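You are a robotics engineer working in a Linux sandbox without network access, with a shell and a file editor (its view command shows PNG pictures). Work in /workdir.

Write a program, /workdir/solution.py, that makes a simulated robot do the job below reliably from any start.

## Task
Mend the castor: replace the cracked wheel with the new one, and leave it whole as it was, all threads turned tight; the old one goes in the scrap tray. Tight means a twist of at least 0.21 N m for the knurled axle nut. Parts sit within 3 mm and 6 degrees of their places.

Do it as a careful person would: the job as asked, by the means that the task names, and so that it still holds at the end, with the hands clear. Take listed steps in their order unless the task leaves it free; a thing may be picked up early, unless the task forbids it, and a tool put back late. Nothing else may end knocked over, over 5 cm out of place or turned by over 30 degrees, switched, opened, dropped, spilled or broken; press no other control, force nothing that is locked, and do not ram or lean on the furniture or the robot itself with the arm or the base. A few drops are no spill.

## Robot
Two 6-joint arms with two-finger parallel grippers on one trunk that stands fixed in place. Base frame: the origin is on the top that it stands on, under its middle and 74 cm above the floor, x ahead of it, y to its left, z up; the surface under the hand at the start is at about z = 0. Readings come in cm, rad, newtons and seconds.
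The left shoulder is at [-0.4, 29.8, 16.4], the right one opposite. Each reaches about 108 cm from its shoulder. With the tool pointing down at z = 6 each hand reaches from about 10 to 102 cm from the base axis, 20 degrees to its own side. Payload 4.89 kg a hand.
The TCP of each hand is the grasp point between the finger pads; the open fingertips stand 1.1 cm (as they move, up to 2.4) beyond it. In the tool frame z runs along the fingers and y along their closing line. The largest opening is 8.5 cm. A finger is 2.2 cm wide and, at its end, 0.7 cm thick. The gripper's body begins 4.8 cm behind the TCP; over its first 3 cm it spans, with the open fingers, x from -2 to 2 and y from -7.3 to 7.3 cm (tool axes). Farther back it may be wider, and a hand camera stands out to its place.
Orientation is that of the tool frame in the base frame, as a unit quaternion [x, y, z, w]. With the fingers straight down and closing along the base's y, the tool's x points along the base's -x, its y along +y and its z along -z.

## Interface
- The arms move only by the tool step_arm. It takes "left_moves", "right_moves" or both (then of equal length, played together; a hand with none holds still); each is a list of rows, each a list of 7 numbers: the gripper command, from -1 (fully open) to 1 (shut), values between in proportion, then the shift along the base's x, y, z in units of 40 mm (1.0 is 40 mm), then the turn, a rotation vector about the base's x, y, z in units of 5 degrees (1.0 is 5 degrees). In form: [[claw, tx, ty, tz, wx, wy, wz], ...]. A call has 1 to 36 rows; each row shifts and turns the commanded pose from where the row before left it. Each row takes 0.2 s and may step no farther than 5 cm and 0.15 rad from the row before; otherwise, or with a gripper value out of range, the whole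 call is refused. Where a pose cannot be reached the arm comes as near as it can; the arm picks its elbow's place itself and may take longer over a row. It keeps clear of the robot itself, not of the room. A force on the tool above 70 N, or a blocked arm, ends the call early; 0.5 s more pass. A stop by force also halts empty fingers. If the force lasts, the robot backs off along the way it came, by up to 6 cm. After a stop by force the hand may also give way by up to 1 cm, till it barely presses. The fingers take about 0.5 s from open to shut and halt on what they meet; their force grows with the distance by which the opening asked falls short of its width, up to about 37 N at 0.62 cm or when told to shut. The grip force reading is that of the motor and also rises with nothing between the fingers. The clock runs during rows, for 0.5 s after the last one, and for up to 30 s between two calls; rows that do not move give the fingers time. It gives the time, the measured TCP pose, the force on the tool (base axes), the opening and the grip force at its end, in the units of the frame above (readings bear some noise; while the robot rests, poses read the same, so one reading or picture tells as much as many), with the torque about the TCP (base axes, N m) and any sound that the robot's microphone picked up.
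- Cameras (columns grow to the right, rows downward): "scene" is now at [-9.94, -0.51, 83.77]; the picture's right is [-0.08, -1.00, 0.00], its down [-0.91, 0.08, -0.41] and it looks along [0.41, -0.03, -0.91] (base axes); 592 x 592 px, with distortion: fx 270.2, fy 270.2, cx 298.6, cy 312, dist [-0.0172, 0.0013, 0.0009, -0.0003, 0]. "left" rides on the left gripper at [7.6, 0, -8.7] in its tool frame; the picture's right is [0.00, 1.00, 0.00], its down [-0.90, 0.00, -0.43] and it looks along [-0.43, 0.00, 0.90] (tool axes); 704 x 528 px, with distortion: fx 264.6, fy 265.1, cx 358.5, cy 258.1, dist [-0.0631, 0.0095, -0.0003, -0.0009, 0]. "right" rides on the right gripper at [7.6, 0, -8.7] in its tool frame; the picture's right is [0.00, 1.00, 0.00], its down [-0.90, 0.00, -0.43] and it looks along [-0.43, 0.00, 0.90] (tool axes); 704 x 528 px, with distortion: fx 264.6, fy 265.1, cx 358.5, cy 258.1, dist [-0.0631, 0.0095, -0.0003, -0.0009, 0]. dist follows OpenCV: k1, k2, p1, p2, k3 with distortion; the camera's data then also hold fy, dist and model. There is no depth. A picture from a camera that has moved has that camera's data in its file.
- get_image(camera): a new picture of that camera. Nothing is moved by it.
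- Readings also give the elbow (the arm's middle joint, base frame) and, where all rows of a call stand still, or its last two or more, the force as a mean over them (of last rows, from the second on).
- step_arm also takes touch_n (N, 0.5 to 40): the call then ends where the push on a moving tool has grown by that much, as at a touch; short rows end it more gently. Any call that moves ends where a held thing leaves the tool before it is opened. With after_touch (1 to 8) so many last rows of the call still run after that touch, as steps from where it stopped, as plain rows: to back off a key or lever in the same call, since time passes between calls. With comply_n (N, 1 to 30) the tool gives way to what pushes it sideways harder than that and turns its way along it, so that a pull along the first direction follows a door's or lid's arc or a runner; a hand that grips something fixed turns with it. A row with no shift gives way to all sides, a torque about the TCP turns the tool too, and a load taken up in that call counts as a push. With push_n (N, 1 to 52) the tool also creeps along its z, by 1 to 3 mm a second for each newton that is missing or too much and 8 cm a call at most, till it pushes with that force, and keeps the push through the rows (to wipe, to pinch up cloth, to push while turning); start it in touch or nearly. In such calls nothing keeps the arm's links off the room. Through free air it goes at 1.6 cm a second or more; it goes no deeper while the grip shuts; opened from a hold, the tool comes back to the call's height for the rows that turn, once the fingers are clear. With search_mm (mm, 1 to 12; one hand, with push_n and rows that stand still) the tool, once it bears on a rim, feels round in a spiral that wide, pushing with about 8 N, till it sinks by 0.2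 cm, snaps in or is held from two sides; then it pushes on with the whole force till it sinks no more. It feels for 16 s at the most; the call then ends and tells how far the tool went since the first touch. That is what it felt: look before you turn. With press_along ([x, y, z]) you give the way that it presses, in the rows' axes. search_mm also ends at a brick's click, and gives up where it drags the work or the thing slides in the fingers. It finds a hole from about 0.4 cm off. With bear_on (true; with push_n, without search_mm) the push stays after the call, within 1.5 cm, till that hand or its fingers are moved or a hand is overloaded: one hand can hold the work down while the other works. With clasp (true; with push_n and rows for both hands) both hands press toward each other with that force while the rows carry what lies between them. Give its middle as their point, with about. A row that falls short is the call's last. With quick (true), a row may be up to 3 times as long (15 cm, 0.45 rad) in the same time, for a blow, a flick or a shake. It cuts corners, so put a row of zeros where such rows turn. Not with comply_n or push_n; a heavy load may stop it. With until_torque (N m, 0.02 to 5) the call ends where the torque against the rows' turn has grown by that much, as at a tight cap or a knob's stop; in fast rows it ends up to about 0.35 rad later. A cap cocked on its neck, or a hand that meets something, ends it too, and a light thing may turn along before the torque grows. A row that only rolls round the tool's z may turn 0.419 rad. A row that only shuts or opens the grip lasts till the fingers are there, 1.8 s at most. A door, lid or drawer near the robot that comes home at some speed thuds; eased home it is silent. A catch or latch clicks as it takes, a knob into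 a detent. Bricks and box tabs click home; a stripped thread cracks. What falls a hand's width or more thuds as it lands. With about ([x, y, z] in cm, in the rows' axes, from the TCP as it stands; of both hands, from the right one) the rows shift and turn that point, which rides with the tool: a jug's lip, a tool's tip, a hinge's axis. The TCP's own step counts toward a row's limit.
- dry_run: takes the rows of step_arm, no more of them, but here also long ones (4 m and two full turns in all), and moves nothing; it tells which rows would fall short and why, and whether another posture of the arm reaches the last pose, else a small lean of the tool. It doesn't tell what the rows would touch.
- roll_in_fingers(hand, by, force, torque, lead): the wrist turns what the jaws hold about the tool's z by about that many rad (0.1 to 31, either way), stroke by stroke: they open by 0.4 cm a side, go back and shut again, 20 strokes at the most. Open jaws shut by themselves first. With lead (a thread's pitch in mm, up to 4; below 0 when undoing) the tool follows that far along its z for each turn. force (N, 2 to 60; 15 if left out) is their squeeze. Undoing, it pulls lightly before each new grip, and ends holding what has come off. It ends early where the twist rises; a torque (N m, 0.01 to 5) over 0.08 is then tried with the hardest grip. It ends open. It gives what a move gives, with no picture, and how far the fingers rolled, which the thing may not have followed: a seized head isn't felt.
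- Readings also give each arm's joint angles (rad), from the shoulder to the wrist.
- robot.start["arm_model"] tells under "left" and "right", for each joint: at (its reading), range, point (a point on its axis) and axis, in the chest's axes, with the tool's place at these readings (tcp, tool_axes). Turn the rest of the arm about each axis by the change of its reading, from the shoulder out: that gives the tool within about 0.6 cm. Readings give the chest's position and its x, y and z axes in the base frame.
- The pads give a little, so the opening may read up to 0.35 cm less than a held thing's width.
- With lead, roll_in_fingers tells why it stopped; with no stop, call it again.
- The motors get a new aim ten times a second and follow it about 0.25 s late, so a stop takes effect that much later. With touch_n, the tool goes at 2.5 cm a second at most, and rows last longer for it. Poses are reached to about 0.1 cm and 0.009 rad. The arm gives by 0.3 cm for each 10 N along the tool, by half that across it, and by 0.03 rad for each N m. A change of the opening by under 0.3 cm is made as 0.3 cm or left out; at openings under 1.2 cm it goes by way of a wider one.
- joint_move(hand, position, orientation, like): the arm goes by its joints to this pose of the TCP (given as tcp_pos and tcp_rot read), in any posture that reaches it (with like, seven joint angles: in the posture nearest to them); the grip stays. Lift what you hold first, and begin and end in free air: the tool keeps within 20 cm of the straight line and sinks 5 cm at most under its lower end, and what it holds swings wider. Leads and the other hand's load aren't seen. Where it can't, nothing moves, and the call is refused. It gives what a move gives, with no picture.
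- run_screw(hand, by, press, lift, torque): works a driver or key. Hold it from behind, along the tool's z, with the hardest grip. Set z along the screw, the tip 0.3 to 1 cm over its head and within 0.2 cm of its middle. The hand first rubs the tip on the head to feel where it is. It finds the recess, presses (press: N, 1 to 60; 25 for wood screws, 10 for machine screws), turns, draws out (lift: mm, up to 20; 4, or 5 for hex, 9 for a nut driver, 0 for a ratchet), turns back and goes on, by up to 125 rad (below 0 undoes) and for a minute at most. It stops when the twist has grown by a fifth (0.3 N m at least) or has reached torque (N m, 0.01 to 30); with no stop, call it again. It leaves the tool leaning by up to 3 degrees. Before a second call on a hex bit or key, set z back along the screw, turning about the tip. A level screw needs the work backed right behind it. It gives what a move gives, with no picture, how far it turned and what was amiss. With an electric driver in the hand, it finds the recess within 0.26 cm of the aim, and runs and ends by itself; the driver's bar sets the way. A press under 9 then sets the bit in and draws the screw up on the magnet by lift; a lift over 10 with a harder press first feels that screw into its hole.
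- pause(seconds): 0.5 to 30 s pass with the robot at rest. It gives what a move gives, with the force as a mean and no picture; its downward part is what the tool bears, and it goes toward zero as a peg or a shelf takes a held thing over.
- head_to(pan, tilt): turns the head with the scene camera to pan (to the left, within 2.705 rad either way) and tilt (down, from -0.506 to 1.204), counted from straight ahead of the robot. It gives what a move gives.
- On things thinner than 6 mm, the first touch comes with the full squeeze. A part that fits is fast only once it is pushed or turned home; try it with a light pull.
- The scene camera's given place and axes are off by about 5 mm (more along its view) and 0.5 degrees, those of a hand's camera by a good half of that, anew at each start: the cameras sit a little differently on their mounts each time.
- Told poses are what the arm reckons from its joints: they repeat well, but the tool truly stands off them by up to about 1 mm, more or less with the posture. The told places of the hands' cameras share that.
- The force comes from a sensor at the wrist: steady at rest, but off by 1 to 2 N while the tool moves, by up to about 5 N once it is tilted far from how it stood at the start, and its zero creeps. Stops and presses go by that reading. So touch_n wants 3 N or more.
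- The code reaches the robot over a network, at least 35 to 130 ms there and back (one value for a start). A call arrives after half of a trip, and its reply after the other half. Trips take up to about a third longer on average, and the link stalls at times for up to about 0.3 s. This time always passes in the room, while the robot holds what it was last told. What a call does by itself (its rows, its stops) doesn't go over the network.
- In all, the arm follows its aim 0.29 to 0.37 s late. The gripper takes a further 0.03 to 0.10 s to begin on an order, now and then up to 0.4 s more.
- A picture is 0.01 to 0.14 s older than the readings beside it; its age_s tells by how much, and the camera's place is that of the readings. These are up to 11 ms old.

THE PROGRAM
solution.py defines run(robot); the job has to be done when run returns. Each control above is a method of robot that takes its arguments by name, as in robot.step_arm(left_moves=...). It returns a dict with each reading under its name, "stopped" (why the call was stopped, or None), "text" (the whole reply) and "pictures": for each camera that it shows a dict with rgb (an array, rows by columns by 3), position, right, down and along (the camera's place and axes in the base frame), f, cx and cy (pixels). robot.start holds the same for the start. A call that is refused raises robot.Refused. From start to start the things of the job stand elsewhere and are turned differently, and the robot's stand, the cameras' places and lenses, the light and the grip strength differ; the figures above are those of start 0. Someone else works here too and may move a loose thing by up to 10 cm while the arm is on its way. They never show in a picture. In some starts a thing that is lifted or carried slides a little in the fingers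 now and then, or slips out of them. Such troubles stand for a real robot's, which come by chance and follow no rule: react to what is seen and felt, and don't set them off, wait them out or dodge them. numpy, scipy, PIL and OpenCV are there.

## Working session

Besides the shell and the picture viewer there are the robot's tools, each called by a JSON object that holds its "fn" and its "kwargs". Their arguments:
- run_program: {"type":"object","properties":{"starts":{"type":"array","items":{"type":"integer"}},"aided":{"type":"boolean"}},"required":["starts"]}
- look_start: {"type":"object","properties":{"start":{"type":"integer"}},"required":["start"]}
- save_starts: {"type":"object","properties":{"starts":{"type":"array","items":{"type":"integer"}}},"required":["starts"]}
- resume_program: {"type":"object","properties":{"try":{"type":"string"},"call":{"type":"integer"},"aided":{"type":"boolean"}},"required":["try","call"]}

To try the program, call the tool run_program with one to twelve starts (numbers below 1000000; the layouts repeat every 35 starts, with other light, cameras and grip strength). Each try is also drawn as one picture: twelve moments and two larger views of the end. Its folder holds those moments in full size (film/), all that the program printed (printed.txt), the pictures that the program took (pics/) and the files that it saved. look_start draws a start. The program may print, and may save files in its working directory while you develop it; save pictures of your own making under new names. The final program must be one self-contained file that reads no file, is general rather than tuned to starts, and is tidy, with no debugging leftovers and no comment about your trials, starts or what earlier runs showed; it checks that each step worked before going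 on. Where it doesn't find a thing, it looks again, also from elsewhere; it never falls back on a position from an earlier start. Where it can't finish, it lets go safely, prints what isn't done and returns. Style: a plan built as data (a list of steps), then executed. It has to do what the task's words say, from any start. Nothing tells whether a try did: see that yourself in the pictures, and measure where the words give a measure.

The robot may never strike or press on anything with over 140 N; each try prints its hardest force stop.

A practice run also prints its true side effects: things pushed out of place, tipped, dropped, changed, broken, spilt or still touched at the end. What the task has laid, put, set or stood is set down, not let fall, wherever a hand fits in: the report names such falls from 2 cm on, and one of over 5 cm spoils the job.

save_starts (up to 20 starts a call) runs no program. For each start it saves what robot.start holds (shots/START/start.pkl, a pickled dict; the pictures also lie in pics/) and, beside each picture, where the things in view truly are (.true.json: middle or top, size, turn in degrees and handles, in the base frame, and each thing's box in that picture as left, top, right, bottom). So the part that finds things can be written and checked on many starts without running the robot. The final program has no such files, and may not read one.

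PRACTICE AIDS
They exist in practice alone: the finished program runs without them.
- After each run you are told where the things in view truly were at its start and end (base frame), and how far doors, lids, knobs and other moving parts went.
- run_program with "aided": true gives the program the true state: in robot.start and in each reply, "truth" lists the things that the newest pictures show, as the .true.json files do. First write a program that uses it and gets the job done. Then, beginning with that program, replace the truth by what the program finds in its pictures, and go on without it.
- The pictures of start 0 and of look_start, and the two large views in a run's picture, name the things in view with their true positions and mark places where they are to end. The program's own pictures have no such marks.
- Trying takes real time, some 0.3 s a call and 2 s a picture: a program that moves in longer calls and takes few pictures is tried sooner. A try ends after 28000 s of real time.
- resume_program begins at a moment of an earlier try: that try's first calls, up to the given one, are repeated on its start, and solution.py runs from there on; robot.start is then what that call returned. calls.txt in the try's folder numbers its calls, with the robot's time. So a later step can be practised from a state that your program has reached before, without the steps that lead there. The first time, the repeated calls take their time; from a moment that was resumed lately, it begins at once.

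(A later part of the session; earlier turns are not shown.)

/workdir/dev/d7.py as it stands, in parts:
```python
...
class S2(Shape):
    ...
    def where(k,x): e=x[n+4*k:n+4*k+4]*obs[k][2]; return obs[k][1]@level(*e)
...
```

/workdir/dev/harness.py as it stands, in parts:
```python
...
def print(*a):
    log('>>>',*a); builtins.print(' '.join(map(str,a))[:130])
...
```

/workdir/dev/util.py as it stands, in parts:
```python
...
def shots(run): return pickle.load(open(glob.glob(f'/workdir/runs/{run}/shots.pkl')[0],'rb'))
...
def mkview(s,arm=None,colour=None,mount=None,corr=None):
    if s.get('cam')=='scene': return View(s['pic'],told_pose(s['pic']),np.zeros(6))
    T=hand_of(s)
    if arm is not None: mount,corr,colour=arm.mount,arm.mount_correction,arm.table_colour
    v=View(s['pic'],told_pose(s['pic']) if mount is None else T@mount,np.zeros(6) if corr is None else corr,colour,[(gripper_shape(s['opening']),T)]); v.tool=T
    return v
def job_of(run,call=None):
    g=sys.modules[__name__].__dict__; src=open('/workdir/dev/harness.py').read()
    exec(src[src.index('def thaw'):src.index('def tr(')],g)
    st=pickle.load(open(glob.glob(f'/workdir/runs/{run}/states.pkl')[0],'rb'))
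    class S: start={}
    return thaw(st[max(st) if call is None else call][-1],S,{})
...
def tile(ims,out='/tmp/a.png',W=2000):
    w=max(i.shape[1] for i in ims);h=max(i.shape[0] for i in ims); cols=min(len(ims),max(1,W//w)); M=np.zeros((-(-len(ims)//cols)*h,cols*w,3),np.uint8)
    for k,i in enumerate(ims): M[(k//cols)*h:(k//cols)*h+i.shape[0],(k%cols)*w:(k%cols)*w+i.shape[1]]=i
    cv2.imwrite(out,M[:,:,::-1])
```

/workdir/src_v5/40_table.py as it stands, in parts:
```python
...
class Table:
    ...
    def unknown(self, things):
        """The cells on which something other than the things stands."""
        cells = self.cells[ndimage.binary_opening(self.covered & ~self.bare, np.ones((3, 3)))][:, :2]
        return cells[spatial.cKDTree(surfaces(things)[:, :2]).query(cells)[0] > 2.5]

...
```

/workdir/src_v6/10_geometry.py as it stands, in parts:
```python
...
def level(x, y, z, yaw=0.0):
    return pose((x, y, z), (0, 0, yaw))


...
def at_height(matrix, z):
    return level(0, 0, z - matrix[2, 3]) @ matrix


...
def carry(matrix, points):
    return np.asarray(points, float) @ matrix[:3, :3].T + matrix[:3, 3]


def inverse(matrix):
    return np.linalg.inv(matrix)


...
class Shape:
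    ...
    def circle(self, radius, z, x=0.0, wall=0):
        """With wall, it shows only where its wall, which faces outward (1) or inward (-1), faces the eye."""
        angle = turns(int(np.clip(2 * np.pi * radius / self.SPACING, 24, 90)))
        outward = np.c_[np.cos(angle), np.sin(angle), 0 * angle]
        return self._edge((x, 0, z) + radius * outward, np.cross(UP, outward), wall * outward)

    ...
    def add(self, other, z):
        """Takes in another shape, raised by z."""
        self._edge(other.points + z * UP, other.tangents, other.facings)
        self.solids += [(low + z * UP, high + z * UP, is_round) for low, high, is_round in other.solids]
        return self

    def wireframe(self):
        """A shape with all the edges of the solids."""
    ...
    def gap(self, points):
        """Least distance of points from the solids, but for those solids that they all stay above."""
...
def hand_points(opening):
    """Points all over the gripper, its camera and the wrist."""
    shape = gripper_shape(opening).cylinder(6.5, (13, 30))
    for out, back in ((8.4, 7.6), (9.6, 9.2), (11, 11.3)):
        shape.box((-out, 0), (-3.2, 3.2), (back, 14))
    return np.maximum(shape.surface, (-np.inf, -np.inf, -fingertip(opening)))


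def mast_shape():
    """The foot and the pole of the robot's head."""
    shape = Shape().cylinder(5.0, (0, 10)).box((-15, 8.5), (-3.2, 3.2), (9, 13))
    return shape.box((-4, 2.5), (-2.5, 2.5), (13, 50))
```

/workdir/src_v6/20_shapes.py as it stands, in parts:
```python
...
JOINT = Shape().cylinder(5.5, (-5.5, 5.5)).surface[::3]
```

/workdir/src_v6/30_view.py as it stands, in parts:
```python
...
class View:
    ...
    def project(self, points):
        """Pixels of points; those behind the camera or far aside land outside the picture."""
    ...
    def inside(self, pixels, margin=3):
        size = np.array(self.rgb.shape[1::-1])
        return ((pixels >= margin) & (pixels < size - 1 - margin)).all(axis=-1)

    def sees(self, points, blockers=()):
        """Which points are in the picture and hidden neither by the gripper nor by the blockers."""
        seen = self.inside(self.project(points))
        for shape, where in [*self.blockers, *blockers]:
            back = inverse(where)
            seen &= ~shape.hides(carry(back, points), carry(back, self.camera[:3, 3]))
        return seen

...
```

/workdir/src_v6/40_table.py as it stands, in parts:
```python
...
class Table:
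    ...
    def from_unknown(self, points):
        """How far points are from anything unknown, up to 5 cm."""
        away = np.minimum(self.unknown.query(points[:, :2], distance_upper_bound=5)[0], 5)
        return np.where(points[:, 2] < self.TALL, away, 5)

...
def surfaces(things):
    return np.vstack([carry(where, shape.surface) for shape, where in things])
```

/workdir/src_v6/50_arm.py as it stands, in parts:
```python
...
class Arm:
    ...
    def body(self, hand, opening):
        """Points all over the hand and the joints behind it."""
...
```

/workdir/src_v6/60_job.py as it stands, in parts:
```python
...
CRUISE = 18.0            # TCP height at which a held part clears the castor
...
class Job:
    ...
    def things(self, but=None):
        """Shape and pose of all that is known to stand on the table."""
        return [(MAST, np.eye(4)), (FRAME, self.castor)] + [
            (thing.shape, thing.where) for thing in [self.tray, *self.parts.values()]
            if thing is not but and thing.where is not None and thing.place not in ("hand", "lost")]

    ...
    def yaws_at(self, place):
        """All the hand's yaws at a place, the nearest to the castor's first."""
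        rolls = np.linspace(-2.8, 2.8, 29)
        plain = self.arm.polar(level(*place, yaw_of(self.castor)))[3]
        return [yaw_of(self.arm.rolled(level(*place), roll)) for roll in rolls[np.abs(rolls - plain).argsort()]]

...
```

{"fn": "run_program", "kwargs": {"starts": [100,101,102,103,104,105,106,107,108,109,110,111], "aided": true}}

```text
start 100: the program ran to its end; ended at 951 s after 607 calls; force stops 0; side effects: none; picture: runs/031_start100/film.png
truly, at the start (base frame, cm): new wheel middle [17.2, -0.4, 1.4], turned 63.0 degrees; outer wheel middle [26.9, 14.1, 7.7], turned -135.0 degrees; thread guard middle [26.9, 14.1, 8.8], turned -135.0 degrees; fork plate middle [29.6, 11.4, 10.2], turned -135.0 degrees; knurled axle nut middle [26.9, 14.1, 11.4], turned -135.0 degrees; cracked wheel middle [26.9, 14.1, 4.3], turned -135.0 degrees; scrap tray top [55.5, 34.3, 0.4], turned -135.0 degrees; leaflet middle [54.1, -0.5, 13.3], turned -136.0 degrees; scrap tray middle [55.5, 34.3, 2.0], turned -135.0 degrees
truly, at the end (base frame, cm): new wheel middle [26.9, 14.2, 4.3], turned 75.0 degrees; outer wheel middle [26.9, 14.2, 7.7], turned -135.0 degrees; thread guard middle [26.9, 14.1, 8.8], turned 180.0 degrees; fork plate middle [29.6, 11.5, 10.2], turned -135.0 degrees; knurled axle nut middle [26.9, 14.1, 11.4], turned 43.0 degrees; cracked wheel middle [55.7, 34.2, 1.8], turned -130.0 degrees; leaflet middle [54.3, -0.4, 13.3], turned -136.0 degrees
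inspect fork plate table [ 22.8 -17.8   0.7] 0 true ([22.7, -17.8, 0.8], 0)
Trouble in the step 'fit the fork plate': the fork plate isn't where it was
inspect fork plate table [ 32.7 -18.1   0.7] 0 true ([32.7, -18.2, 0.8], 0)
The castor is mended.

start 101: the program ran to its end; ended at 401 s after 270 calls; force stops 0; side effects: none; picture: runs/031_start101/film.png
truly, at the start (base frame, cm): new wheel middle [46.5, -20.7, 1.4], turned -176.0 degrees; brake block middle [29.1, -14.7, 6.0], turned -45.0 degrees; outer wheel middle [28.3, -15.6, 7.7], turned -45.0 degrees; thread guard middle [28.3, -15.6, 8.8], turned -45.0 degrees; fork plate middle [31.0, -12.8, 10.2], turned -45.0 degrees; knurled axle nut middle [28.3, -15.6, 11.4], turned -45.0 degrees; cracked wheel middle [28.3, -15.6, 4.3], turned -45.0 degrees; scrap tray top [8.1, 13.1, 0.4], turned -45.0 degrees; leaflet middle [48.8, 6.0, 13.3], turned -45.0 degrees
truly, at the end (base frame, cm): new wheel middle [46.5, -20.7, 1.4], turned -176.0 degrees; brake block middle [18.5, -10.6, 1.0], turned -45.0 degrees; outer wheel middle [55.1, -34.1, 1.4], turned -45.0 degrees; thread guard middle [41.0, -42.1, 0.5], turned -45.0 degrees; fork plate middle [20.8, 1.7, 0.8], turned -45.0 degrees; thick washer middle [43.0, -32.0, 0.3], turned 45.0 degrees; knurled axle nut middle [35.0, -34.1, 0.8], turned 45.0 degrees; cracked wheel middle [69.1, -24.1, 1.4], turned -45.0 degrees; scrap tray top [8.1, 13.1, 0.4], turned -45.0 degrees; leaflet middle [48.8, 6.0, 13.3], turned -45.0 degrees
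Trouble in the step 'put the cracked wheel in the scrap tray': no pose with room for the hand is in reach
Trouble in the step 'put the cracked wheel in the scrap tray': no pose with room for the hand is in reach
Trouble in the step 'put the cracked wheel in the scrap tray': no pose with room for the hand is in reach
Trouble in the step 'put the cracked wheel in the scrap tray': no pose with room for the hand is in reach
Trouble in the step 'put the cracked wheel in the scrap tray': no pose with room for the hand is in reach
Trouble in the step 'put the cracked wheel in the scrap tray': no pose with room for the hand is in reach
Trouble in the step 'put the cracked wheel in the scrap tray': no pose with room for the hand is in reach
Trouble in the step 'put the cracked wheel in the scrap tray': no pose with room for the hand is in reach
Trouble in the step 'put the cracked wheel in the scrap tray': no pose with room for the hand is in reach
Trouble in the step 'put the cracked wheel in the scrap tray': no pose with room for the hand is in reach
Not done: put the cracked wheel in the scrap tray; fit the new wheel; fit the brake block; fit the outer wheel; fit the thread gua

start 102: the program ran to its end; ended at 410 s after 269 calls; force stops 0; side effects: none; picture: runs/031_start102/film.png
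truly, at the start (base frame, cm): new wheel middle [43.4, -25.0, 1.4], turned -158.0 degrees; brake block middle [29.1, -14.7, 6.0], turned -45.0 degrees; outer wheel middle [28.3, -15.6, 7.7], turned -45.0 degrees; thread guard middle [28.3, -15.6, 8.8], turned -45.0 degrees; fork plate middle [31.0, -12.8, 10.2], turned -45.0 degrees; thick washer middle [28.3, -15.6, 10.4], turned -45.0 degrees; knurled axle nut middle [28.3, -15.6, 11.4], turned -45.0 degrees; cracked wheel middle [28.3, -15.6, 4.3], turned -45.0 degrees; scrap tray top [8.1, 13.1, 0.4], turned -45.0 degrees; leaflet middle [52.5, 2.0, 13.3], turned -51.0 degrees
truly, at the end (base frame, cm): new wheel middle [43.4, -25.0, 1.4], turned -158.0 degrees; brake block middle [18.4, -10.7, 1.0], turned -45.0 degrees; outer wheel middle [55.0, -46.0, 1.4], turned -45.0 degrees; thread guard middle [55.0, -32.0, 0.5], turned -45.0 degrees; fork plate middle [40.7, -42.3, 0.8], turned -45.0 degrees; thick washer middle [23.0, 2.0, 0.3], turned 45.0 degrees; knurled axle nut middle [35.0, -34.0, 0.8], turned 39.0 degrees; cracked wheel middle [69.1, -30.0, 1.4], turned -45.0 degrees; scrap tray top [8.1, 13.1, 0.4], turned -45.0 degrees; leaflet middle [52.5, 2.0, 13.3], turned -51.0 degrees
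Trouble in the step 'put the cracked wheel in the scrap tray': no pose with room for the hand is in reach
Trouble in the step 'put the cracked wheel in the scrap tray': no pose with room for the hand is in reach
Trouble in the step 'put the cracked wheel in the scrap tray': no pose with room for the hand is in reach
Trouble in the step 'put the cracked wheel in the scrap tray': no pose with room for the hand is in reach
Trouble in the step 'put the cracked wheel in the scrap tray': no pose with room for the hand is in reach
Trouble in the step 'put the cracked wheel in the scrap tray': no pose with room for the hand is in reach
Trouble in the step 'put the cracked wheel in the scrap tray': no pose with room for the hand is in reach
Trouble in the step 'put the cracked wheel in the scrap tray': no pose with room for the hand is in reach
Trouble in the step 'put the cracked wheel in the scrap tray': no pose with room for the hand is in reach
Trouble in the step 'put the cracked wheel in the scrap tray': no pose with room for the hand is in reach
Not done: put the cracked wheel in the scrap tray; fit the new wheel; fit the brake block; fit the outer wheel; fit the thread gua

start 103: the program ran to its end; ended at 515 s after 311 calls; force stops 0; side effects: none; picture: runs/031_start103/film.png
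truly, at the start (base frame, cm): new wheel middle [40.6, -30.9, 1.4], turned 101.0 degrees; brake block middle [29.1, -14.7, 6.0], turned -45.0 degrees; outer wheel middle [28.3, -15.6, 7.7], turned -45.0 degrees; thread guard middle [28.3, -15.6, 8.8], turned -45.0 degrees; fork plate middle [31.0, -12.8, 10.2], turned -45.0 degrees; thick washer middle [28.3, -15.6, 10.4], turned -45.0 degrees; knurled axle nut middle [28.3, -15.6, 11.4], turned -45.0 degrees; cracked wheel middle [28.3, -15.6, 4.3], turned -45.0 degrees; scrap tray top [8.1, 13.1, 0.4], turned -45.0 degrees; leaflet middle [52.0, 4.3, 13.3], turned -43.0 degrees
truly, at the end (base frame, cm): 
Trouble in the step 'take off the nut': stopped in row 14 (right hand): the held thing left the tool; the commanded pose is now th
inspect nut astray [ 46.3 -12.1   1.5] 90 true ([46.3, -12.0, 1.4], 90)
inspect nut table [23.   1.8  0.8] 0 true ([23.0, 1.8, 0.9], 176)
Trouble in the step 'put the cracked wheel in the scrap tray': no pose with room for the hand is in reach
Trouble in the step 'put the cracked wheel in the scrap tray': no pose with room for the hand is in reach
Trouble in the step 'put the cracked wheel in the scrap tray': no pose with room for the hand is in reach
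Trouble in the step 'put the cracked wheel in the scrap tray': no pose with room for the hand is in reach
Trouble in the step 'put the cracked wheel in the scrap tray': no pose with room for the hand is in reach
Trouble in the step 'put the cracked wheel in the scrap tray': no pose with room for the hand is in reach
Trouble in the step 'put the cracked wheel in the scrap tray': no pose with room for the hand is in reach
Trouble in the step 'put the cracked wheel in the scrap tray': no pose with room for the hand is in reach
Trouble in the step 'put the cracked wheel in the scrap tray': no pose with room for the hand is in reach
Trouble in the step 'put the cracked wheel in the scrap tray': no pose with room for the hand is in reach
Not done: put the cracked wheel in the scrap tray; fit the new wheel; fit the brake block; fit the outer wheel; fit the thread gua

start 104: the program ran to its end; ended at 434 s after 268 calls; force stops 0; side effects: none; picture: runs/031_start104/film.png
truly, at the start (base frame, cm): new wheel middle [31.2, -31.5, 1.4], turned 56.0 degrees; brake block middle [29.1, -14.7, 6.0], turned -45.0 degrees; outer wheel middle [28.3, -15.6, 7.7], turned -45.0 degrees; thread guard middle [28.3, -15.6, 8.8], turned -45.0 degrees; fork plate middle [31.0, -12.8, 10.2], turned -45.0 degrees; thick washer middle [28.3, -15.6, 10.4], turned -45.0 degrees; knurled axle nut middle [28.3, -15.6, 11.4], turned -45.0 degrees; cracked wheel middle [28.3, -15.6, 4.3], turned -45.0 degrees; scrap tray top [8.1, 13.1, 0.4], turned -45.0 degrees; leaflet middle [57.7, -0.8, 13.3], turned -41.0 degrees
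truly, at the end (base frame, cm): new wheel middle [31.2, -31.5, 1.4], turned 56.0 degrees; brake block middle [50.4, -18.6, 1.0], turned -45.0 degrees; outer wheel middle [55.0, -42.0, 1.4], turned -45.0 degrees; thread guard middle [53.0, -28.0, 0.5], turned -45.0 degrees; fork plate middle [40.7, -40.3, 0.8], turned -45.0 degrees; thick washer middle [23.0, 3.9, 0.3], turned 45.0 degrees; knurled axle nut middle [43.0, -28.0, 0.8], turned 40.0 degrees; cracked wheel middle [45.0, -54.0, 1.4], turned -45.0 degrees; scrap tray top [8.1, 13.1, 0.4], turned -45.0 degrees
Trouble in the step 'put the cracked wheel in the scrap tray': no pose with room for the hand is in reach
Trouble in the step 'put the cracked wheel in the scrap tray': no pose with room for the hand is in reach
Trouble in the step 'put the cracked wheel in the scrap tray': no pose with room for the hand is in reach
Trouble in the step 'put the cracked wheel in the scrap tray': no pose with room for the hand is in reach
Trouble in the step 'put the cracked wheel in the scrap tray': no pose with room for the hand is in reach
Trouble in the step 'put the cracked wheel in the scrap tray': no pose with room for the hand is in reach
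Trouble in the step 'put the cracked wheel in the scrap tray': no pose with room for the hand is in reach
Trouble in the step 'put the cracked wheel in the scrap tray': no pose with room for the hand is in reach
Trouble in the step 'put the cracked wheel in the scrap tray': no pose with room for the hand is in reach
Trouble in the step 'put the cracked wheel in the scrap tray': no pose with room for the hand is in reach
Not done: put the cracked wheel in the scrap tray; fit the new wheel; fit the brake block; fit the outer wheel; fit the thread gua

start 105: the program ran to its end; ended at 424 s after 268 calls; force stops 0; side effects: none; picture: runs/031_start105/film.png
truly, at the start (base frame, cm): new wheel middle [55.9, -29.0, 1.4], turned -50.0 degrees; brake block middle [29.1, -14.7, 6.0], turned -45.0 degrees; outer wheel middle [28.3, -15.6, 7.7], turned -45.0 degrees; thread guard middle [28.3, -15.6, 8.8], turned -45.0 degrees; fork plate middle [31.0, -12.8, 10.2], turned -45.0 degrees; thick washer middle [28.3, -15.6, 10.4], turned -45.0 degrees; knurled axle nut middle [28.3, -15.6, 11.4], turned -45.0 degrees; cracked wheel middle [28.3, -15.6, 4.3], turned -45.0 degrees; scrap tray top [8.1, 13.1, 0.4], turned -45.0 degrees; leaflet middle [50.8, 2.6, 13.3], turned -48.0 degrees
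truly, at the end (base frame, cm): new wheel middle [55.9, -29.0, 1.4], turned -50.0 degrees; brake block middle [46.3, -20.6, 1.0], turned -45.0 degrees; outer wheel middle [57.0, -46.0, 1.4], turned -45.0 degrees; thread guard middle [45.0, -40.0, 0.5], turned -45.0 degrees; fork plate middle [20.7, 1.7, 0.8], turned -45.0 degrees; thick washer middle [35.0, -36.0, 0.3], turned 45.0 degrees; knurled axle nut middle [41.0, -30.0, 0.8], turned 46.0 degrees; cracked wheel middle [45.0, -56.0, 1.4], turned -45.0 degrees; scrap tray top [8.1, 13.1, 0.4], turned -45.0 degrees
Trouble in the step 'put the cracked wheel in the scrap tray': no pose with room for the hand is in reach
Trouble in the step 'put the cracked wheel in the scrap tray': no pose with room for the hand is in reach
Trouble in the step 'put the cracked wheel in the scrap tray': no pose with room for the hand is in reach
Trouble in the step 'put the cracked wheel in the scrap tray': no pose with room for the hand is in reach
Trouble in the step 'put the cracked wheel in the scrap tray': no pose with room for the hand is in reach
Trouble in the step 'put the cracked wheel in the scrap tray': no pose with room for the hand is in reach
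Trouble in the step 'put the cracked wheel in the scrap tray': no pose with room for the hand is in reach
Trouble in the step 'put the cracked wheel in the scrap tray': no pose with room for the hand is in reach
Trouble in the step 'put the cracked wheel in the scrap tray': no pose with room for the hand is in reach
Trouble in the step 'put the cracked wheel in the scrap tray': no pose with room for the hand is in reach
Not done: put the cracked wheel in the scrap tray; fit the new wheel; fit the brake block; fit the outer wheel; fit the thread gua

start 106: the program ran to its end; ended at 406 s after 270 calls; force stops 0; side effects: none; picture: runs/031_start106/film.png
truly, at the start (base frame, cm): new wheel middle [61.9, -32.1, 1.4], turned -77.0 degrees; brake block middle [29.1, -14.7, 6.0], turned -45.0 degrees; outer wheel middle [28.3, -15.6, 7.7], turned -45.0 degrees; thread guard middle [28.3, -15.6, 8.8], turned -45.0 degrees; fork plate middle [31.0, -12.8, 10.2], turned -45.0 degrees; knurled axle nut middle [28.3, -15.6, 11.4], turned -45.0 degrees; cracked wheel middle [28.3, -15.6, 4.3], turned -45.0 degrees; scrap tray top [8.1, 13.1, 0.4], turned -45.0 degrees; leaflet middle [52.7, 2.7, 13.3], turned -49.0 degrees
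truly, at the end (base frame, cm): new wheel middle [61.9, -32.1, 1.4], turned -77.0 degrees; brake block middle [48.4, -20.6, 1.0], turned -45.0 degrees; outer wheel middle [49.1, -42.0, 1.4], turned -45.0 degrees; thread guard middle [35.1, -38.0, 0.5], turned -45.0 degrees; fork plate middle [22.8, 1.8, 0.8], turned -45.0 degrees; thick washer middle [36.2, -27.1, 0.3], turned -180.0 degrees; knurled axle nut middle [41.1, -30.0, 0.8], turned 44.0 degrees; cracked wheel middle [41.1, -56.1, 1.4], turned -45.0 degrees; scrap tray top [8.1, 13.1, 0.4], turned -45.0 degrees
Trouble in the step 'take off the washer': stopped in row 10 (right hand): the held thing left the tool; the commanded pose is now
inspect washer table [ 36.2 -27.1   0.2] 0 true ([36.2, -27.1, 0.3], 180)
Trouble in the step 'put the cracked wheel in the scrap tray': no pose with room for the hand is in reach
Trouble in the step 'put the cracked wheel in the scrap tray': no pose with room for the hand is in reach
Trouble in the step 'put the cracked wheel in the scrap tray': no pose with room for the hand is in reach
Trouble in the step 'put the cracked wheel in the scrap tray': no pose with room for the hand is in reach
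Trouble in the step 'put the cracked wheel in the scrap tray': no pose with room for the hand is in reach
Trouble in the step 'put the cracked wheel in the scrap tray': no pose with room for the hand is in reach
Trouble in the step 'put the cracked wheel in the scrap tray': no pose with room for the hand is in reach
Trouble in the step 'put the cracked wheel in the scrap tray': no pose with room for the hand is in reach
Trouble in the step 'put the cracked wheel in the scrap tray': no pose with room for the hand is in reach
Trouble in the step 'put the cracked wheel in the scrap tray': no pose with room for the hand is in reach
Not done: put the cracked wheel in the scrap tray; fit the new wheel; fit the brake block; fit the outer wheel; fit the thread gua

start 107: the program ran to its end; ended at 416 s after 268 calls; force stops 0; side effects: none; picture: runs/031_start107/film.png
truly, at the start (base frame, cm): new wheel middle [48.7, -30.1, 1.4], turned -4.0 degrees; brake block middle [29.1, -14.7, 6.0], turned -45.0 degrees; outer wheel middle [28.3, -15.6, 7.7], turned -45.0 degrees; thread guard middle [28.3, -15.6, 8.8], turned -45.0 degrees; fork plate middle [31.0, -12.8, 10.2], turned -45.0 degrees; thick washer middle [28.3, -15.6, 10.4], turned -45.0 degrees; knurled axle nut middle [28.3, -15.6, 11.4], turned -45.0 degrees; cracked wheel middle [28.3, -15.6, 4.3], turned -45.0 degrees; scrap tray top [8.1, 13.1, 0.4], turned -45.0 degrees; leaflet middle [56.2, -1.6, 13.3], turned -42.0 degrees
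truly, at the end (base frame, cm): new wheel middle [48.7, -30.1, 1.4], turned -4.0 degrees; brake block middle [40.3, -22.7, 1.0], turned -45.0 degrees; outer wheel middle [57.0, -50.0, 1.4], turned -45.0 degrees; thread guard middle [61.1, -35.9, 0.5], turned -45.0 degrees; fork plate middle [42.8, -46.2, 0.8], turned -45.0 degrees; thick washer middle [23.0, 2.0, 0.3], turned 45.0 degrees; knurled axle nut middle [35.0, -34.0, 0.8], turned 45.0 degrees; cracked wheel middle [43.0, -62.0, 1.4], turned -45.0 degrees; scrap tray top [8.1, 13.1, 0.4], turned -45.0 degrees
Trouble in the step 'put the cracked wheel in the scrap tray': no pose with room for the hand is in reach
Trouble in the step 'put the cracked wheel in the scrap tray': no pose with room for the hand is in reach
Trouble in the step 'put the cracked wheel in the scrap tray': no pose with room for the hand is in reach
Trouble in the step 'put the cracked wheel in the scrap tray': no pose with room for the hand is in reach
Trouble in the step 'put the cracked wheel in the scrap tray': no pose with room for the hand is in reach
Trouble in the step 'put the cracked wheel in the scrap tray': no pose with room for the hand is in reach
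Trouble in the step 'put the cracked wheel in the scrap tray': no pose with room for the hand is in reach
Trouble in the step 'put the cracked wheel in the scrap tray': no pose with room for the hand is in reach
Trouble in the step 'put the cracked wheel in the scrap tray': no pose with room for the hand is in reach
Trouble in the step 'put the cracked wheel in the scrap tray': no pose with room for the hand is in reach
Not done: put the cracked wheel in the scrap tray; fit the new wheel; fit the brake block; fit the outer wheel; fit the thread gua

start 108: the program ran to its end; ended at 394 s after 267 calls; force stops 0; side effects: none; picture: runs/031_start108/film.png
truly, at the start (base frame, cm): new wheel middle [44.2, -13.0, 1.4], turned -147.0 degrees; brake block middle [29.1, -14.7, 6.0], turned -45.0 degrees; outer wheel middle [28.3, -15.6, 7.7], turned -45.0 degrees; thread guard middle [28.3, -15.6, 8.8], turned -45.0 degrees; fork plate middle [31.0, -12.8, 10.2], turned -45.0 degrees; knurled axle nut middle [28.3, -15.6, 11.4], turned -45.0 degrees; cracked wheel middle [28.3, -15.6, 4.3], turned -45.0 degrees; scrap tray top [8.1, 13.1, 0.4], turned -45.0 degrees; leaflet middle [50.5, 8.3, 13.3], turned -44.0 degrees
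truly, at the end (base frame, cm): new wheel middle [44.2, -13.0, 1.4], turned -147.0 degrees; brake block middle [18.4, -10.6, 1.0], turned -45.0 degrees; outer wheel middle [51.1, -38.0, 1.4], turned -45.0 degrees; thread guard middle [51.1, -24.0, 0.5], turned -45.0 degrees; fork plate middle [22.8, 3.7, 0.8], turned -45.0 degrees; thick washer middle [35.1, -36.0, 0.3], turned 45.0 degrees; knurled axle nut middle [41.0, -30.0, 0.8], turned 45.0 degrees; cracked wheel middle [41.0, -50.0, 1.4], turned -45.0 degrees; scrap tray top [8.1, 13.1, 0.4], turned -45.0 degrees
Trouble in the step 'put the cracked wheel in the scrap tray': no pose with room for the hand is in reach
Trouble in the step 'put the cracked wheel in the scrap tray': no pose with room for the hand is in reach
Trouble in the step 'put the cracked wheel in the scrap tray': no pose with room for the hand is in reach
Trouble in the step 'put the cracked wheel in the scrap tray': no pose with room for the hand is in reach
Trouble in the step 'put the cracked wheel in the scrap tray': no pose with room for the hand is in reach
Trouble in the step 'put the cracked wheel in the scrap tray': no pose with room for the hand is in reach
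Trouble in the step 'put the cracked wheel in the scrap tray': no pose with room for the hand is in reach
Trouble in the step 'put the cracked wheel in the scrap tray': no pose with room for the hand is in reach
Trouble in the step 'put the cracked wheel in the scrap tray': no pose with room for the hand is in reach
Trouble in the step 'put the cracked wheel in the scrap tray': no pose with room for the hand is in reach
Not done: put the cracked wheel in the scrap tray; fit the new wheel; fit the brake block; fit the outer wheel; fit the thread gua

start 109: the program ran to its end; ended at 413 s after 267 calls; force stops 0; side effects: none; picture: runs/031_start109/film.png
truly, at the start (base frame, cm): new wheel middle [42.9, -27.9, 1.4], turned 2.0 degrees; brake block middle [29.1, -14.7, 6.0], turned -45.0 degrees; outer wheel middle [28.3, -15.6, 7.7], turned -45.0 degrees; thread guard middle [28.3, -15.6, 8.8], turned -45.0 degrees; fork plate middle [31.0, -12.8, 10.2], turned -45.0 degrees; knurled axle nut middle [28.3, -15.6, 11.4], turned -45.0 degrees; cracked wheel middle [28.3, -15.6, 4.3], turned -45.0 degrees; scrap tray top [8.1, 13.1, 0.4], turned -45.0 degrees; leaflet middle [50.1, 8.3, 13.3], turned -46.0 degrees
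truly, at the end (base frame, cm): new wheel middle [42.9, -27.9, 1.4], turned 2.0 degrees; brake block middle [18.4, -10.6, 1.0], turned -45.0 degrees; outer wheel middle [47.1, -52.1, 1.4], turned -45.0 degrees; thread guard middle [63.0, -26.0, 0.5], turned -45.0 degrees; fork plate middle [52.7, -36.3, 0.8], turned -45.0 degrees; thick washer middle [41.0, -40.0, 0.3], turned 45.0 degrees; knurled axle nut middle [23.0, 4.0, 0.8], turned 45.0 degrees; cracked wheel middle [63.1, -44.0, 1.4], turned -45.0 degrees; scrap tray top [8.1, 13.1, 0.4], turned -45.0 degrees
Trouble in the step 'put the cracked wheel in the scrap tray': no pose with room for the hand is in reach
Trouble in the step 'put the cracked wheel in the scrap tray': no pose with room for the hand is in reach
Trouble in the step 'put the cracked wheel in the scrap tray': no pose with room for the hand is in reach
Trouble in the step 'put the cracked wheel in the scrap tray': no pose with room for the hand is in reach
Trouble in the step 'put the cracked wheel in the scrap tray': no pose with room for the hand is in reach
Trouble in the step 'put the cracked wheel in the scrap tray': no pose with room for the hand is in reach
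Trouble in the step 'put the cracked wheel in the scrap tray': no pose with room for the hand is in reach
Trouble in the step 'put the cracked wheel in the scrap tray': no pose with room for the hand is in reach
Trouble in the step 'put the cracked wheel in the scrap tray': no pose with room for the hand is in reach
Trouble in the step 'put the cracked wheel in the scrap tray': no pose with room for the hand is in reach
Not done: put the cracked wheel in the scrap tray; fit the new wheel; fit the brake block; fit the outer wheel; fit the thread gua

start 110: the program ran to its end; ended at 458 s after 291 calls; force stops 0; side effects: none; picture: runs/031_start110/film.png
truly, at the start (base frame, cm): new wheel middle [35.8, -27.1, 1.4], turned -167.0 degrees; brake block middle [29.1, -14.7, 6.0], turned -45.0 degrees; outer wheel middle [28.3, -15.6, 7.7], turned -45.0 degrees; thread guard middle [28.3, -15.6, 8.8], turned -45.0 degrees; fork plate middle [31.0, -12.8, 10.2], turned -45.0 degrees; thick washer middle [28.3, -15.6, 10.4], turned -45.0 degrees; knurled axle nut middle [28.3, -15.6, 11.4], turned -45.0 degrees; cracked wheel middle [28.3, -15.6, 4.3], turned -45.0 degrees; scrap tray top [8.1, 13.1, 0.4], turned -45.0 degrees; leaflet middle [50.0, 4.9, 13.3], turned -50.0 degrees
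truly, at the end (base frame, cm): new wheel middle [35.8, -27.1, 1.4], turned -167.0 degrees; brake block middle [18.4, -10.6, 1.0], turned -45.0 degrees; outer wheel middle [49.0, -50.0, 1.4], turned -45.0 degrees; thread guard middle [55.0, -36.0, 0.5], turned -45.0 degrees; fork plate middle [40.8, -40.3, 0.8], turned -45.0 degrees; thick washer middle [23.0, 2.0, 0.3], turned 45.0 degrees; knurled axle nut middle [49.0, -28.0, 0.8], turned 43.0 degrees; cracked wheel middle [67.1, -30.0, 1.4], turned -44.0 degrees; scrap tray top [8.1, 13.1, 0.4], turned -45.0 degrees; leaflet middle [50.0, 4.9, 13.3], turned -50.0 degrees
Trouble in the step 'take off the fork plate': stopped in row 6 (right hand): the held thing left the tool; the commanded pose is 
inspect fork plate seat [ 31.  -12.8  10.1] 0 true ([31.0, -12.8, 10.2], 0)
Trouble in the step 'put the cracked wheel in the scrap tray': no pose with room for the hand is in reach
Trouble in the step 'put the cracked wheel in the scrap tray': no pose with room for the hand is in reach
Trouble in the step 'put the cracked wheel in the scrap tray': no pose with room for the hand is in reach
Trouble in the step 'put the cracked wheel in the scrap tray': no pose with room for the hand is in reach
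Trouble in the step 'put the cracked wheel in the scrap tray': no pose with room for the hand is in reach
Trouble in the step 'put the cracked wheel in the scrap tray': no pose with room for the hand is in reach
Trouble in the step 'put the cracked wheel in the scrap tray': no pose with room for the hand is in reach
Trouble in the step 'put the cracked wheel in the scrap tray': no pose with room for the hand is in reach
Trouble in the step 'put the cracked wheel in the scrap tray': no pose with room for the hand is in reach
Trouble in the step 'put the cracked wheel in the scrap tray': no pose with room for the hand is in reach
Trouble in the step 'put what is in the hand on the table': stopped in row 8 (right hand): the held thing left the tool; the comma
Not done: put the cracked wheel in the scrap tray; fit the new wheel; fit the brake block; fit the outer wheel; fit the thread gua

start 111: the program ran to its end; ended at 421 s after 270 calls; force stops 0; side effects: none; picture: runs/031_start111/film.png
truly, at the start (base frame, cm): new wheel middle [37.9, -40.5, 1.4], turned 106.0 degrees; outer wheel middle [28.3, -15.6, 7.7], turned -45.0 degrees; thread guard middle [28.3, -15.6, 8.8], turned -45.0 degrees; fork plate middle [31.0, -12.8, 10.2], turned -45.0 degrees; knurled axle nut middle [28.3, -15.6, 11.4], turned -45.0 degrees; cracked wheel middle [28.3, -15.6, 4.3], turned -45.0 degrees; scrap tray top [8.1, 13.1, 0.4], turned -45.0 degrees; leaflet middle [53.8, -1.8, 13.3], turned -56.0 degrees
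truly, at the end (base frame, cm): new wheel middle [37.9, -40.5, 1.4], turned 106.0 degrees; brake block middle [36.4, -26.6, 1.0], turned -45.0 degrees; outer wheel middle [53.1, -52.1, 1.4], turned -45.0 degrees; thread guard middle [39.0, -54.0, 0.5], turned -45.0 degrees; fork plate middle [54.8, -36.3, 0.8], turned -45.0 degrees; thick washer middle [23.0, 4.0, 0.3], turned 45.0 degrees; knurled axle nut middle [43.0, -28.0, 0.8], turned 44.0 degrees; cracked wheel middle [71.1, -32.0, 1.4], turned -45.0 degrees; scrap tray top [8.1, 13.1, 0.4], turned -45.0 degrees; leaflet middle [53.8, -1.8, 13.3], turned -56.0 degrees
Trouble in the step 'put the cracked wheel in the scrap tray': no pose with room for the hand is in reach
Trouble in the step 'put the cracked wheel in the scrap tray': no pose with room for the hand is in reach
Trouble in the step 'put the cracked wheel in the scrap tray': no pose with room for the hand is in reach
Trouble in the step 'put the cracked wheel in the scrap tray': no pose with room for the hand is in reach
Trouble in the step 'put the cracked wheel in the scrap tray': no pose with room for the hand is in reach
Trouble in the step 'put the cracked wheel in the scrap tray': no pose with room for the hand is in reach
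Trouble in the step 'put the cracked wheel in the scrap tray': no pose with room for the hand is in reach
Trouble in the step 'put the cracked wheel in the scrap tray': no pose with room for the hand is in reach
Trouble in the step 'put the cracked wheel in the scrap tray': no pose with room for the hand is in reach
Trouble in the step 'put the cracked wheel in the scrap tray': no pose with room for the hand is in reach
Not done: put the cracked wheel in the scrap tray; fit the new wheel; fit the brake block; fit the outer wheel; fit the thread gua
```

```bash
cd /workdir && grep -n "STEP 10\|recover\|dry" runs/031_start101/log.txt | head -4; cat > /tmp/v.py <<'E'
import sys; sys.path.insert(0,'/workdir/dev')
from util import *
import pickle
st=pickle.load(open('/workdir/runs/031_start101/states.pkl','rb')); call=[k for k,v in st.items() if v[1]=='recover'][0]
job=job_of('031_start101',call); p=job.parts['cracked wheel']
spot=(job.tray.where@level(0,0,0.4)@p.grip)[:3,3]; print(spot, job.arm.base)
n=len(hand_points(5.1))
for yaw in job.yaws_at(spot)[:21:3]:
    h=level(*spot,yaw); way=[h@level(0,0,b) for b in (5,2.5,0.3)]; way+=[at_height(way[0],z) for z in np.arange(CRUISE,way[0][2,3],-3.)]
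    B=[job.arm.body(w,5.1) for w in way]; J=len(JOINT)
    out=[]
    for nm,sl in (('hand',slice(0,n)),('w1',slice(n,n+J)),('fore',slice(n+J,None))):
        P=np.vstack([b[sl] for b in B]); out.append((nm,round(job.table.from_unknown(P).min(),1),[round(float(s.gap(carry(inverse(w),P))),1) for s,w in job.things()[:3]],B[2][sl].mean(0).round(1)))
    print('%.2f'%yaw,out)
U=job.table.unknown.data
im=np.zeros((115,161,3),np.uint8); im[job.table.bare]=(0,120,0); im[job.table.covered]=(120,120,0); im[(U[:,0]+15).astype(int),(U[:,1]+80).astype(int)]=(255,0,0)
K=surfaces(job.things()); im[(K[:,0]+15).round().astype(int).clip(0,114),(K[:,1]+80).round().astype(int)]=(80,80,255)
tile([cv2.resize(im[::-1,::-1],None,fx=6,fy=6,interpolation=0)])
E
python3 /tmp/v.py
```

```text
292:STATE STEP 10 put the cracked wheel in the scrap tray after call 233
309:STATE recover after call 245
311:STATE recover after call 246
313:STATE recover after call 247
[ 7.821 13.403  4.768] [  6. -42.]
0.70 [('hand', np.float64(5.0), [1.4, 24.1, 3.0], array([ 6.9, 12.7, 17.2])), ('w1', np.float64(5.0), [0.0, inf, inf], array([ 5.1,  3.8, 29.3])), ('fore', np.float64(5.0), [9.3, inf, inf], array([17.3,  0.3, 29.3]))]
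1.10 [('hand', np.float64(5.0), [1.2, 24.1, 2.9], array([ 7.3, 12.4, 17.2])), ('w1', np.float64(5.0), [0.0, inf, inf], array([ 5.1,  3.8, 29.3])), ('fore', np.float64(5.0), [9.3, inf, inf], array([17.3,  0.3, 29.3]))]
0.10 [('hand', np.float64(5.0), [2.6, 25.4, 3.1], array([ 6.7, 13.3, 17.2])), ('w1', np.float64(5.0), [0.0, inf, inf], array([ 5.1,  3.8, 29.3])), ('fore', np.float64(5.0), [9.3, inf, inf], array([17.3,  0.3, 29.3]))]
1.70 [('hand', np.float64(5.0), [1.3, 23.4, 3.1], array([ 8. , 12.3, 17.2])), ('w1', np.float64(5.0), [0.0, inf, inf], array([ 5.1,  3.8, 29.3])), ('fore', np.float64(5.0), [9.3, inf, inf], array([17.3,  0.3, 29.3]))]
-0.50 [('hand', np.float64(5.0), [2.7, 26.8, 2.9], array([ 6.8, 14. , 17.2])), ('w1', np.float64(5.0), [0.0, inf, inf], array([ 5.1,  3.8, 29.3])), ('fore', np.float64(5.0), [9.3, inf, inf], array([17.3,  0.3, 29.3]))]
2.30 [('hand', np.float64(5.0), [2.8, 21.6, 3.0], array([ 8.6, 12.5, 17.2])), ('w1', np.float64(5.0), [0.0, inf, inf], array([ 5.1,  3.8, 29.3])), ('fore', np.float64(5.0), [9.3, inf, inf], array([17.3,  0.3, 29.3]))]
-1.10 [('hand', np.float64(5.0), [3.5, 26.8, 2.9], array([ 7.3, 14.4, 17.2])), ('w1', np.float64(5.0), [0.0, inf, inf], array([ 5.1,  3.8, 29.3])), ('fore', np.float64(5.0), [9.3, inf, inf], array([17.3,  0.3, 29.3]))]
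```

View /tmp/a.png

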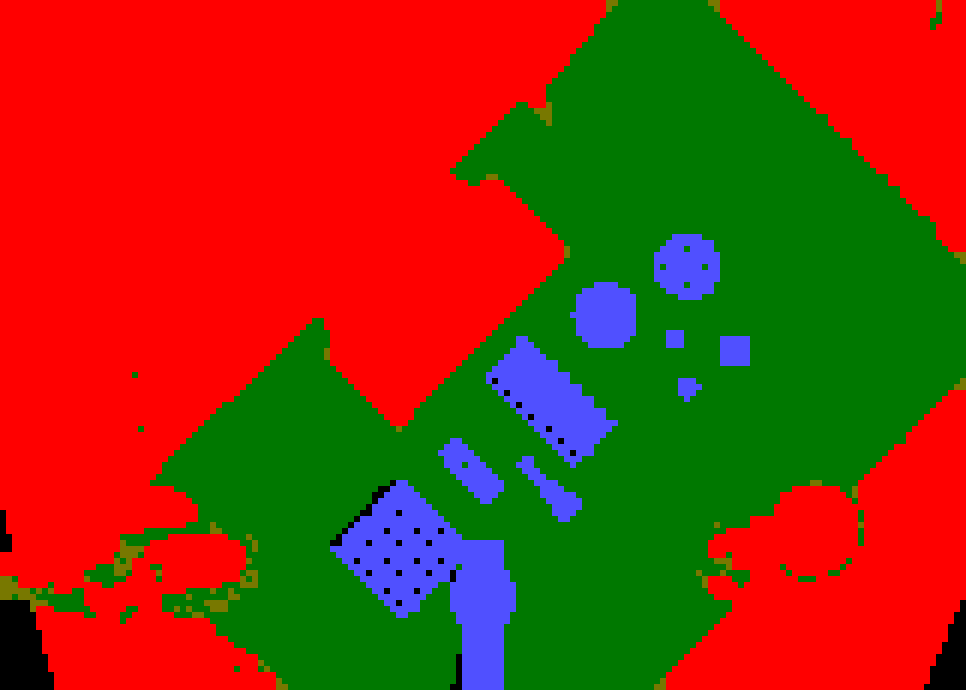

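```bash
cd /workdir && cat > /tmp/v.py <<'E'
import sys; sys.path.insert(0,'/workdir/dev')
from util import *
S=shots('026_start5'); job=job_of('026_start5'); ims=[]
W=mast_shape().wireframe()
for i,s in enumerate(S):
    v=mkview(s,job.arm if s['cam']==job.arm.side else None)
    n=v.inside(v.project(np.array([[0,0,z] for z in (5,12,20,28.)]))).sum()
    if n>=3: print(i,s['cam'],s['tag'],s['p'],n); im=v.rgb.astype(np.uint8).copy(); im=(255*(im/255)**0.6).astype(np.uint8); px=v.project(W.points)
    else: continue
    for p in px[v.inside(px)]: cv2.circle(im,(int(p[0]),int(p[1])),1,(255,0,255),-1)
    cv2.putText(im,str(i),(5,20),0,0.7,(255,255,0),2); ims.append(im)
tile(ims[:4],W=1500)
E
python3 /tmp/v.py; ls runs/026_start5/film
```

```text
2 scene 5 find the castor [49.18, -45.44, 37.06] 4
4 scene 10 find the new wheel and the scrap tray [27.74, -15.64, 32.01] 4
00_0s.png
01_35s.png
02_62s.png
03_98s.png
04_140s.png
05_198s.png
06_247s.png
07_339s.png
08_476s.png
09_619s.png
10_686s.png
11_794s.png
```

View /tmp/a.png

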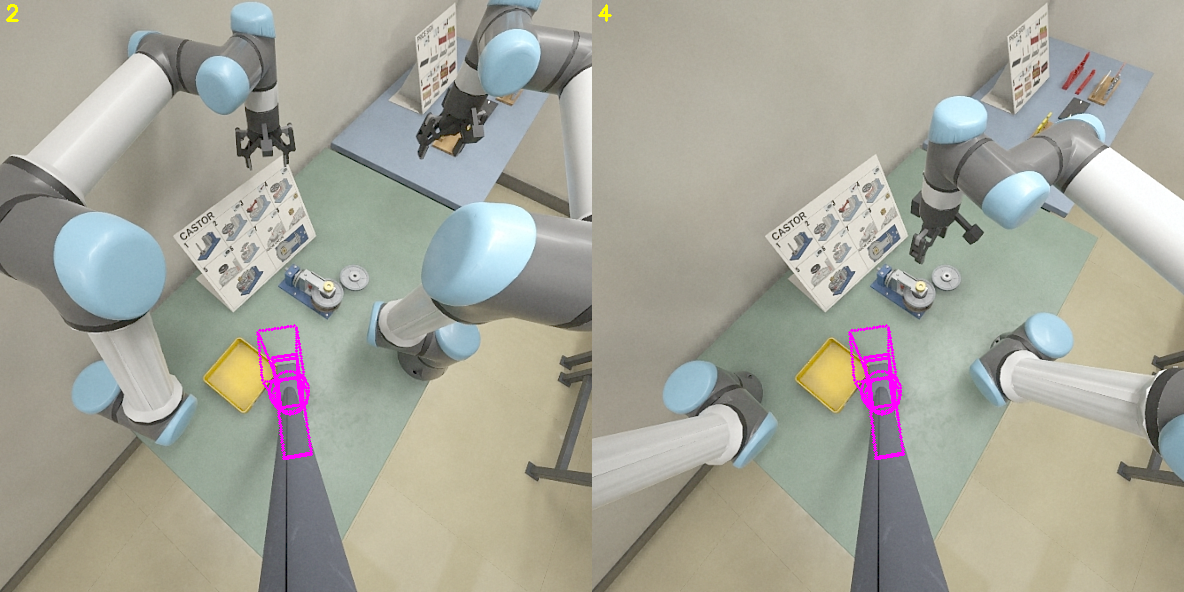

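```bash
cd /workdir && for r in runs/026_start{5,16,20,21,24,34,1,2,3}; do echo $r $(awk '/STEP 10/{f=1} /STEP 11/{f=0} f && /touch_n.: 4/' $r/log.txt | tail -1 | cut -c1-70) $(ls $r/film | tr '\n' ' ' | sed 's/[0-9][0-9]_//g;s/.png//g'); done; python3 - <<'E'
import pickle,numpy as np
s=pickle.load(open('/workdir/shots/5/start.pkl','rb'))
m=s['arm_model']['right']
for p,a in zip(m['point'],m['axis']): print(np.add(p,s['chest position']).round(1),a)
print(m['tcp'],s['right_tcp_pos'])
E
```

```text
runs/026_start5 #256 t363 r13 {'touch_n': 4.0} [8.22, 13.33, 4.78] y-0.118 t0.006 F 0s 35s 62s 98s 140s 198s 247s 339s 476s 619s 686s 794s
runs/026_start16 #256 t399 r13 {'touch_n': 4.0} [4.79, 16.8, 4.79] y0.162 t0.002 F [0 0s 34s 58s 101s 149s 214s 269s 380s 526s 683s 761s 855s
runs/026_start20 #258 t382 r13 {'touch_n': 4.0} [4.82, 16.86, 4.85] y0.766 t0.003 F [ 0s 27s 63s 101s 146s 207s 258s 361s 499s 614s 721s 832s
runs/026_start21 #258 t379 r13 {'touch_n': 4.0} [8.08, 13.13, 4.79] y-0.116 t0.006 F 0s 33s 70s 105s 153s 214s 266s 370s 511s 630s 740s 828s
runs/026_start24 #302 t445 r13 {'touch_n': 4.0} [8.28, 13.2, 4.79] y0.090 t0.006 F [- 0s 31s 72s 109s 152s 212s 297s 413s 571s 667s 779s 911s
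runs/026_start34 #260 t379 r13 {'touch_n': 4.0} [8.28, 13.23, 4.8] y0.084 t0.003 F [0 0s 32s 69s 104s 150s 214s 297s 410s 560s 659s 770s 889s
runs/026_start1 #279 t404 r13 {'touch_n': 4.0} [8.22, 13.01, 4.76] y2.290 t0.002 F [ 0s 26s 50s 87s 114s 162s 203s 282s 349s 482s 564s 651s
runs/026_start2 #260 t384 r13 {'touch_n': 4.0} [8.25, 13.31, 4.81] y0.092 t0.006 F [ 0s 26s 64s 98s 140s 198s 308s 431s 561s 656s 770s 863s
runs/026_start3 #262 t397 r13 {'touch_n': 4.0} [8.31, 13.26, 4.83] y0.096 t0.002 F [ 0s 32s 56s 93s 136s 192s 239s 330s 453s 588s 653s 761s
[  6.  -42.   16.4] [0.0, 0.0, 1.0]
[ 11.3 -29.2  16.4] [0.3846, 0.9231, 0.0]
[ 11.3 -29.2  16.4] [0.0, 0.0, 0.0]
[ -1.  -38.3  58.1] [0.3846, 0.9231, 0.0]
[ 35.  -53.3  61.2] [-0.3846, -0.9231, 0.0]
[ 39.9 -41.6  61.2] [-0.9231, 0.3846, -0.0002]
[ 49.2 -45.4  51.2] [0.0006, 0.001, -1.0]
[49.17, -45.44, 20.67] [49.18, -45.44, 37.05]
```

View /workdir/runs/026_start5/film/07_339s.png

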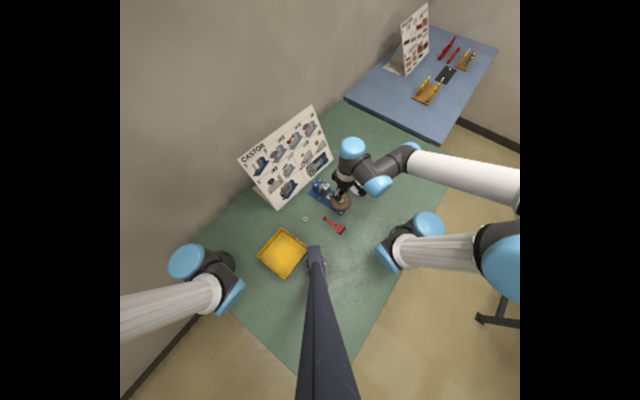

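```bash
cd /workdir && cat > /tmp/v.py <<'E'
import sys; sys.path.insert(0,'/workdir/dev')
from util import *
W=mast_shape().wireframe(); C=[]
for run in ('026_start1','026_start30','026_start14','026_start17','026_start2','026_start3','026_start24','031_start100'):
    S=shots(run); job=job_of(run)
    for i,s in enumerate(S):
        if s['cam']=='scene': continue
        v=mkview(s,job.arm if s['cam']==job.arm.side else None)
        n=v.sees(np.array([[0,0,z] for z in np.arange(0,36,2.)])).sum()
        C.append((n,run,i,v,s['p']))
C.sort(key=lambda c:-c[0]); ims=[]
for n,run,i,v,p in C[:8:2]:
    print(n,run,i,p); im=(255*(v.rgb/255)**0.6).astype(np.uint8); px=v.project(W.points)
    for p in px[v.inside(px)][::2]: cv2.circle(im,(int(p[0]),int(p[1])),1,(255,0,255),-1)
    ims.append(im)
f=cv2.imread('/workdir/runs/026_start21/film/07_370s.png')[:,120:520,::-1]; ims.append(cv2.resize(f,(528,528)))
tile(ims,W=2200)
E
python3 /tmp/v.py
```

```text
bash:  7194 Killed                     python3 /tmp/v.py
```

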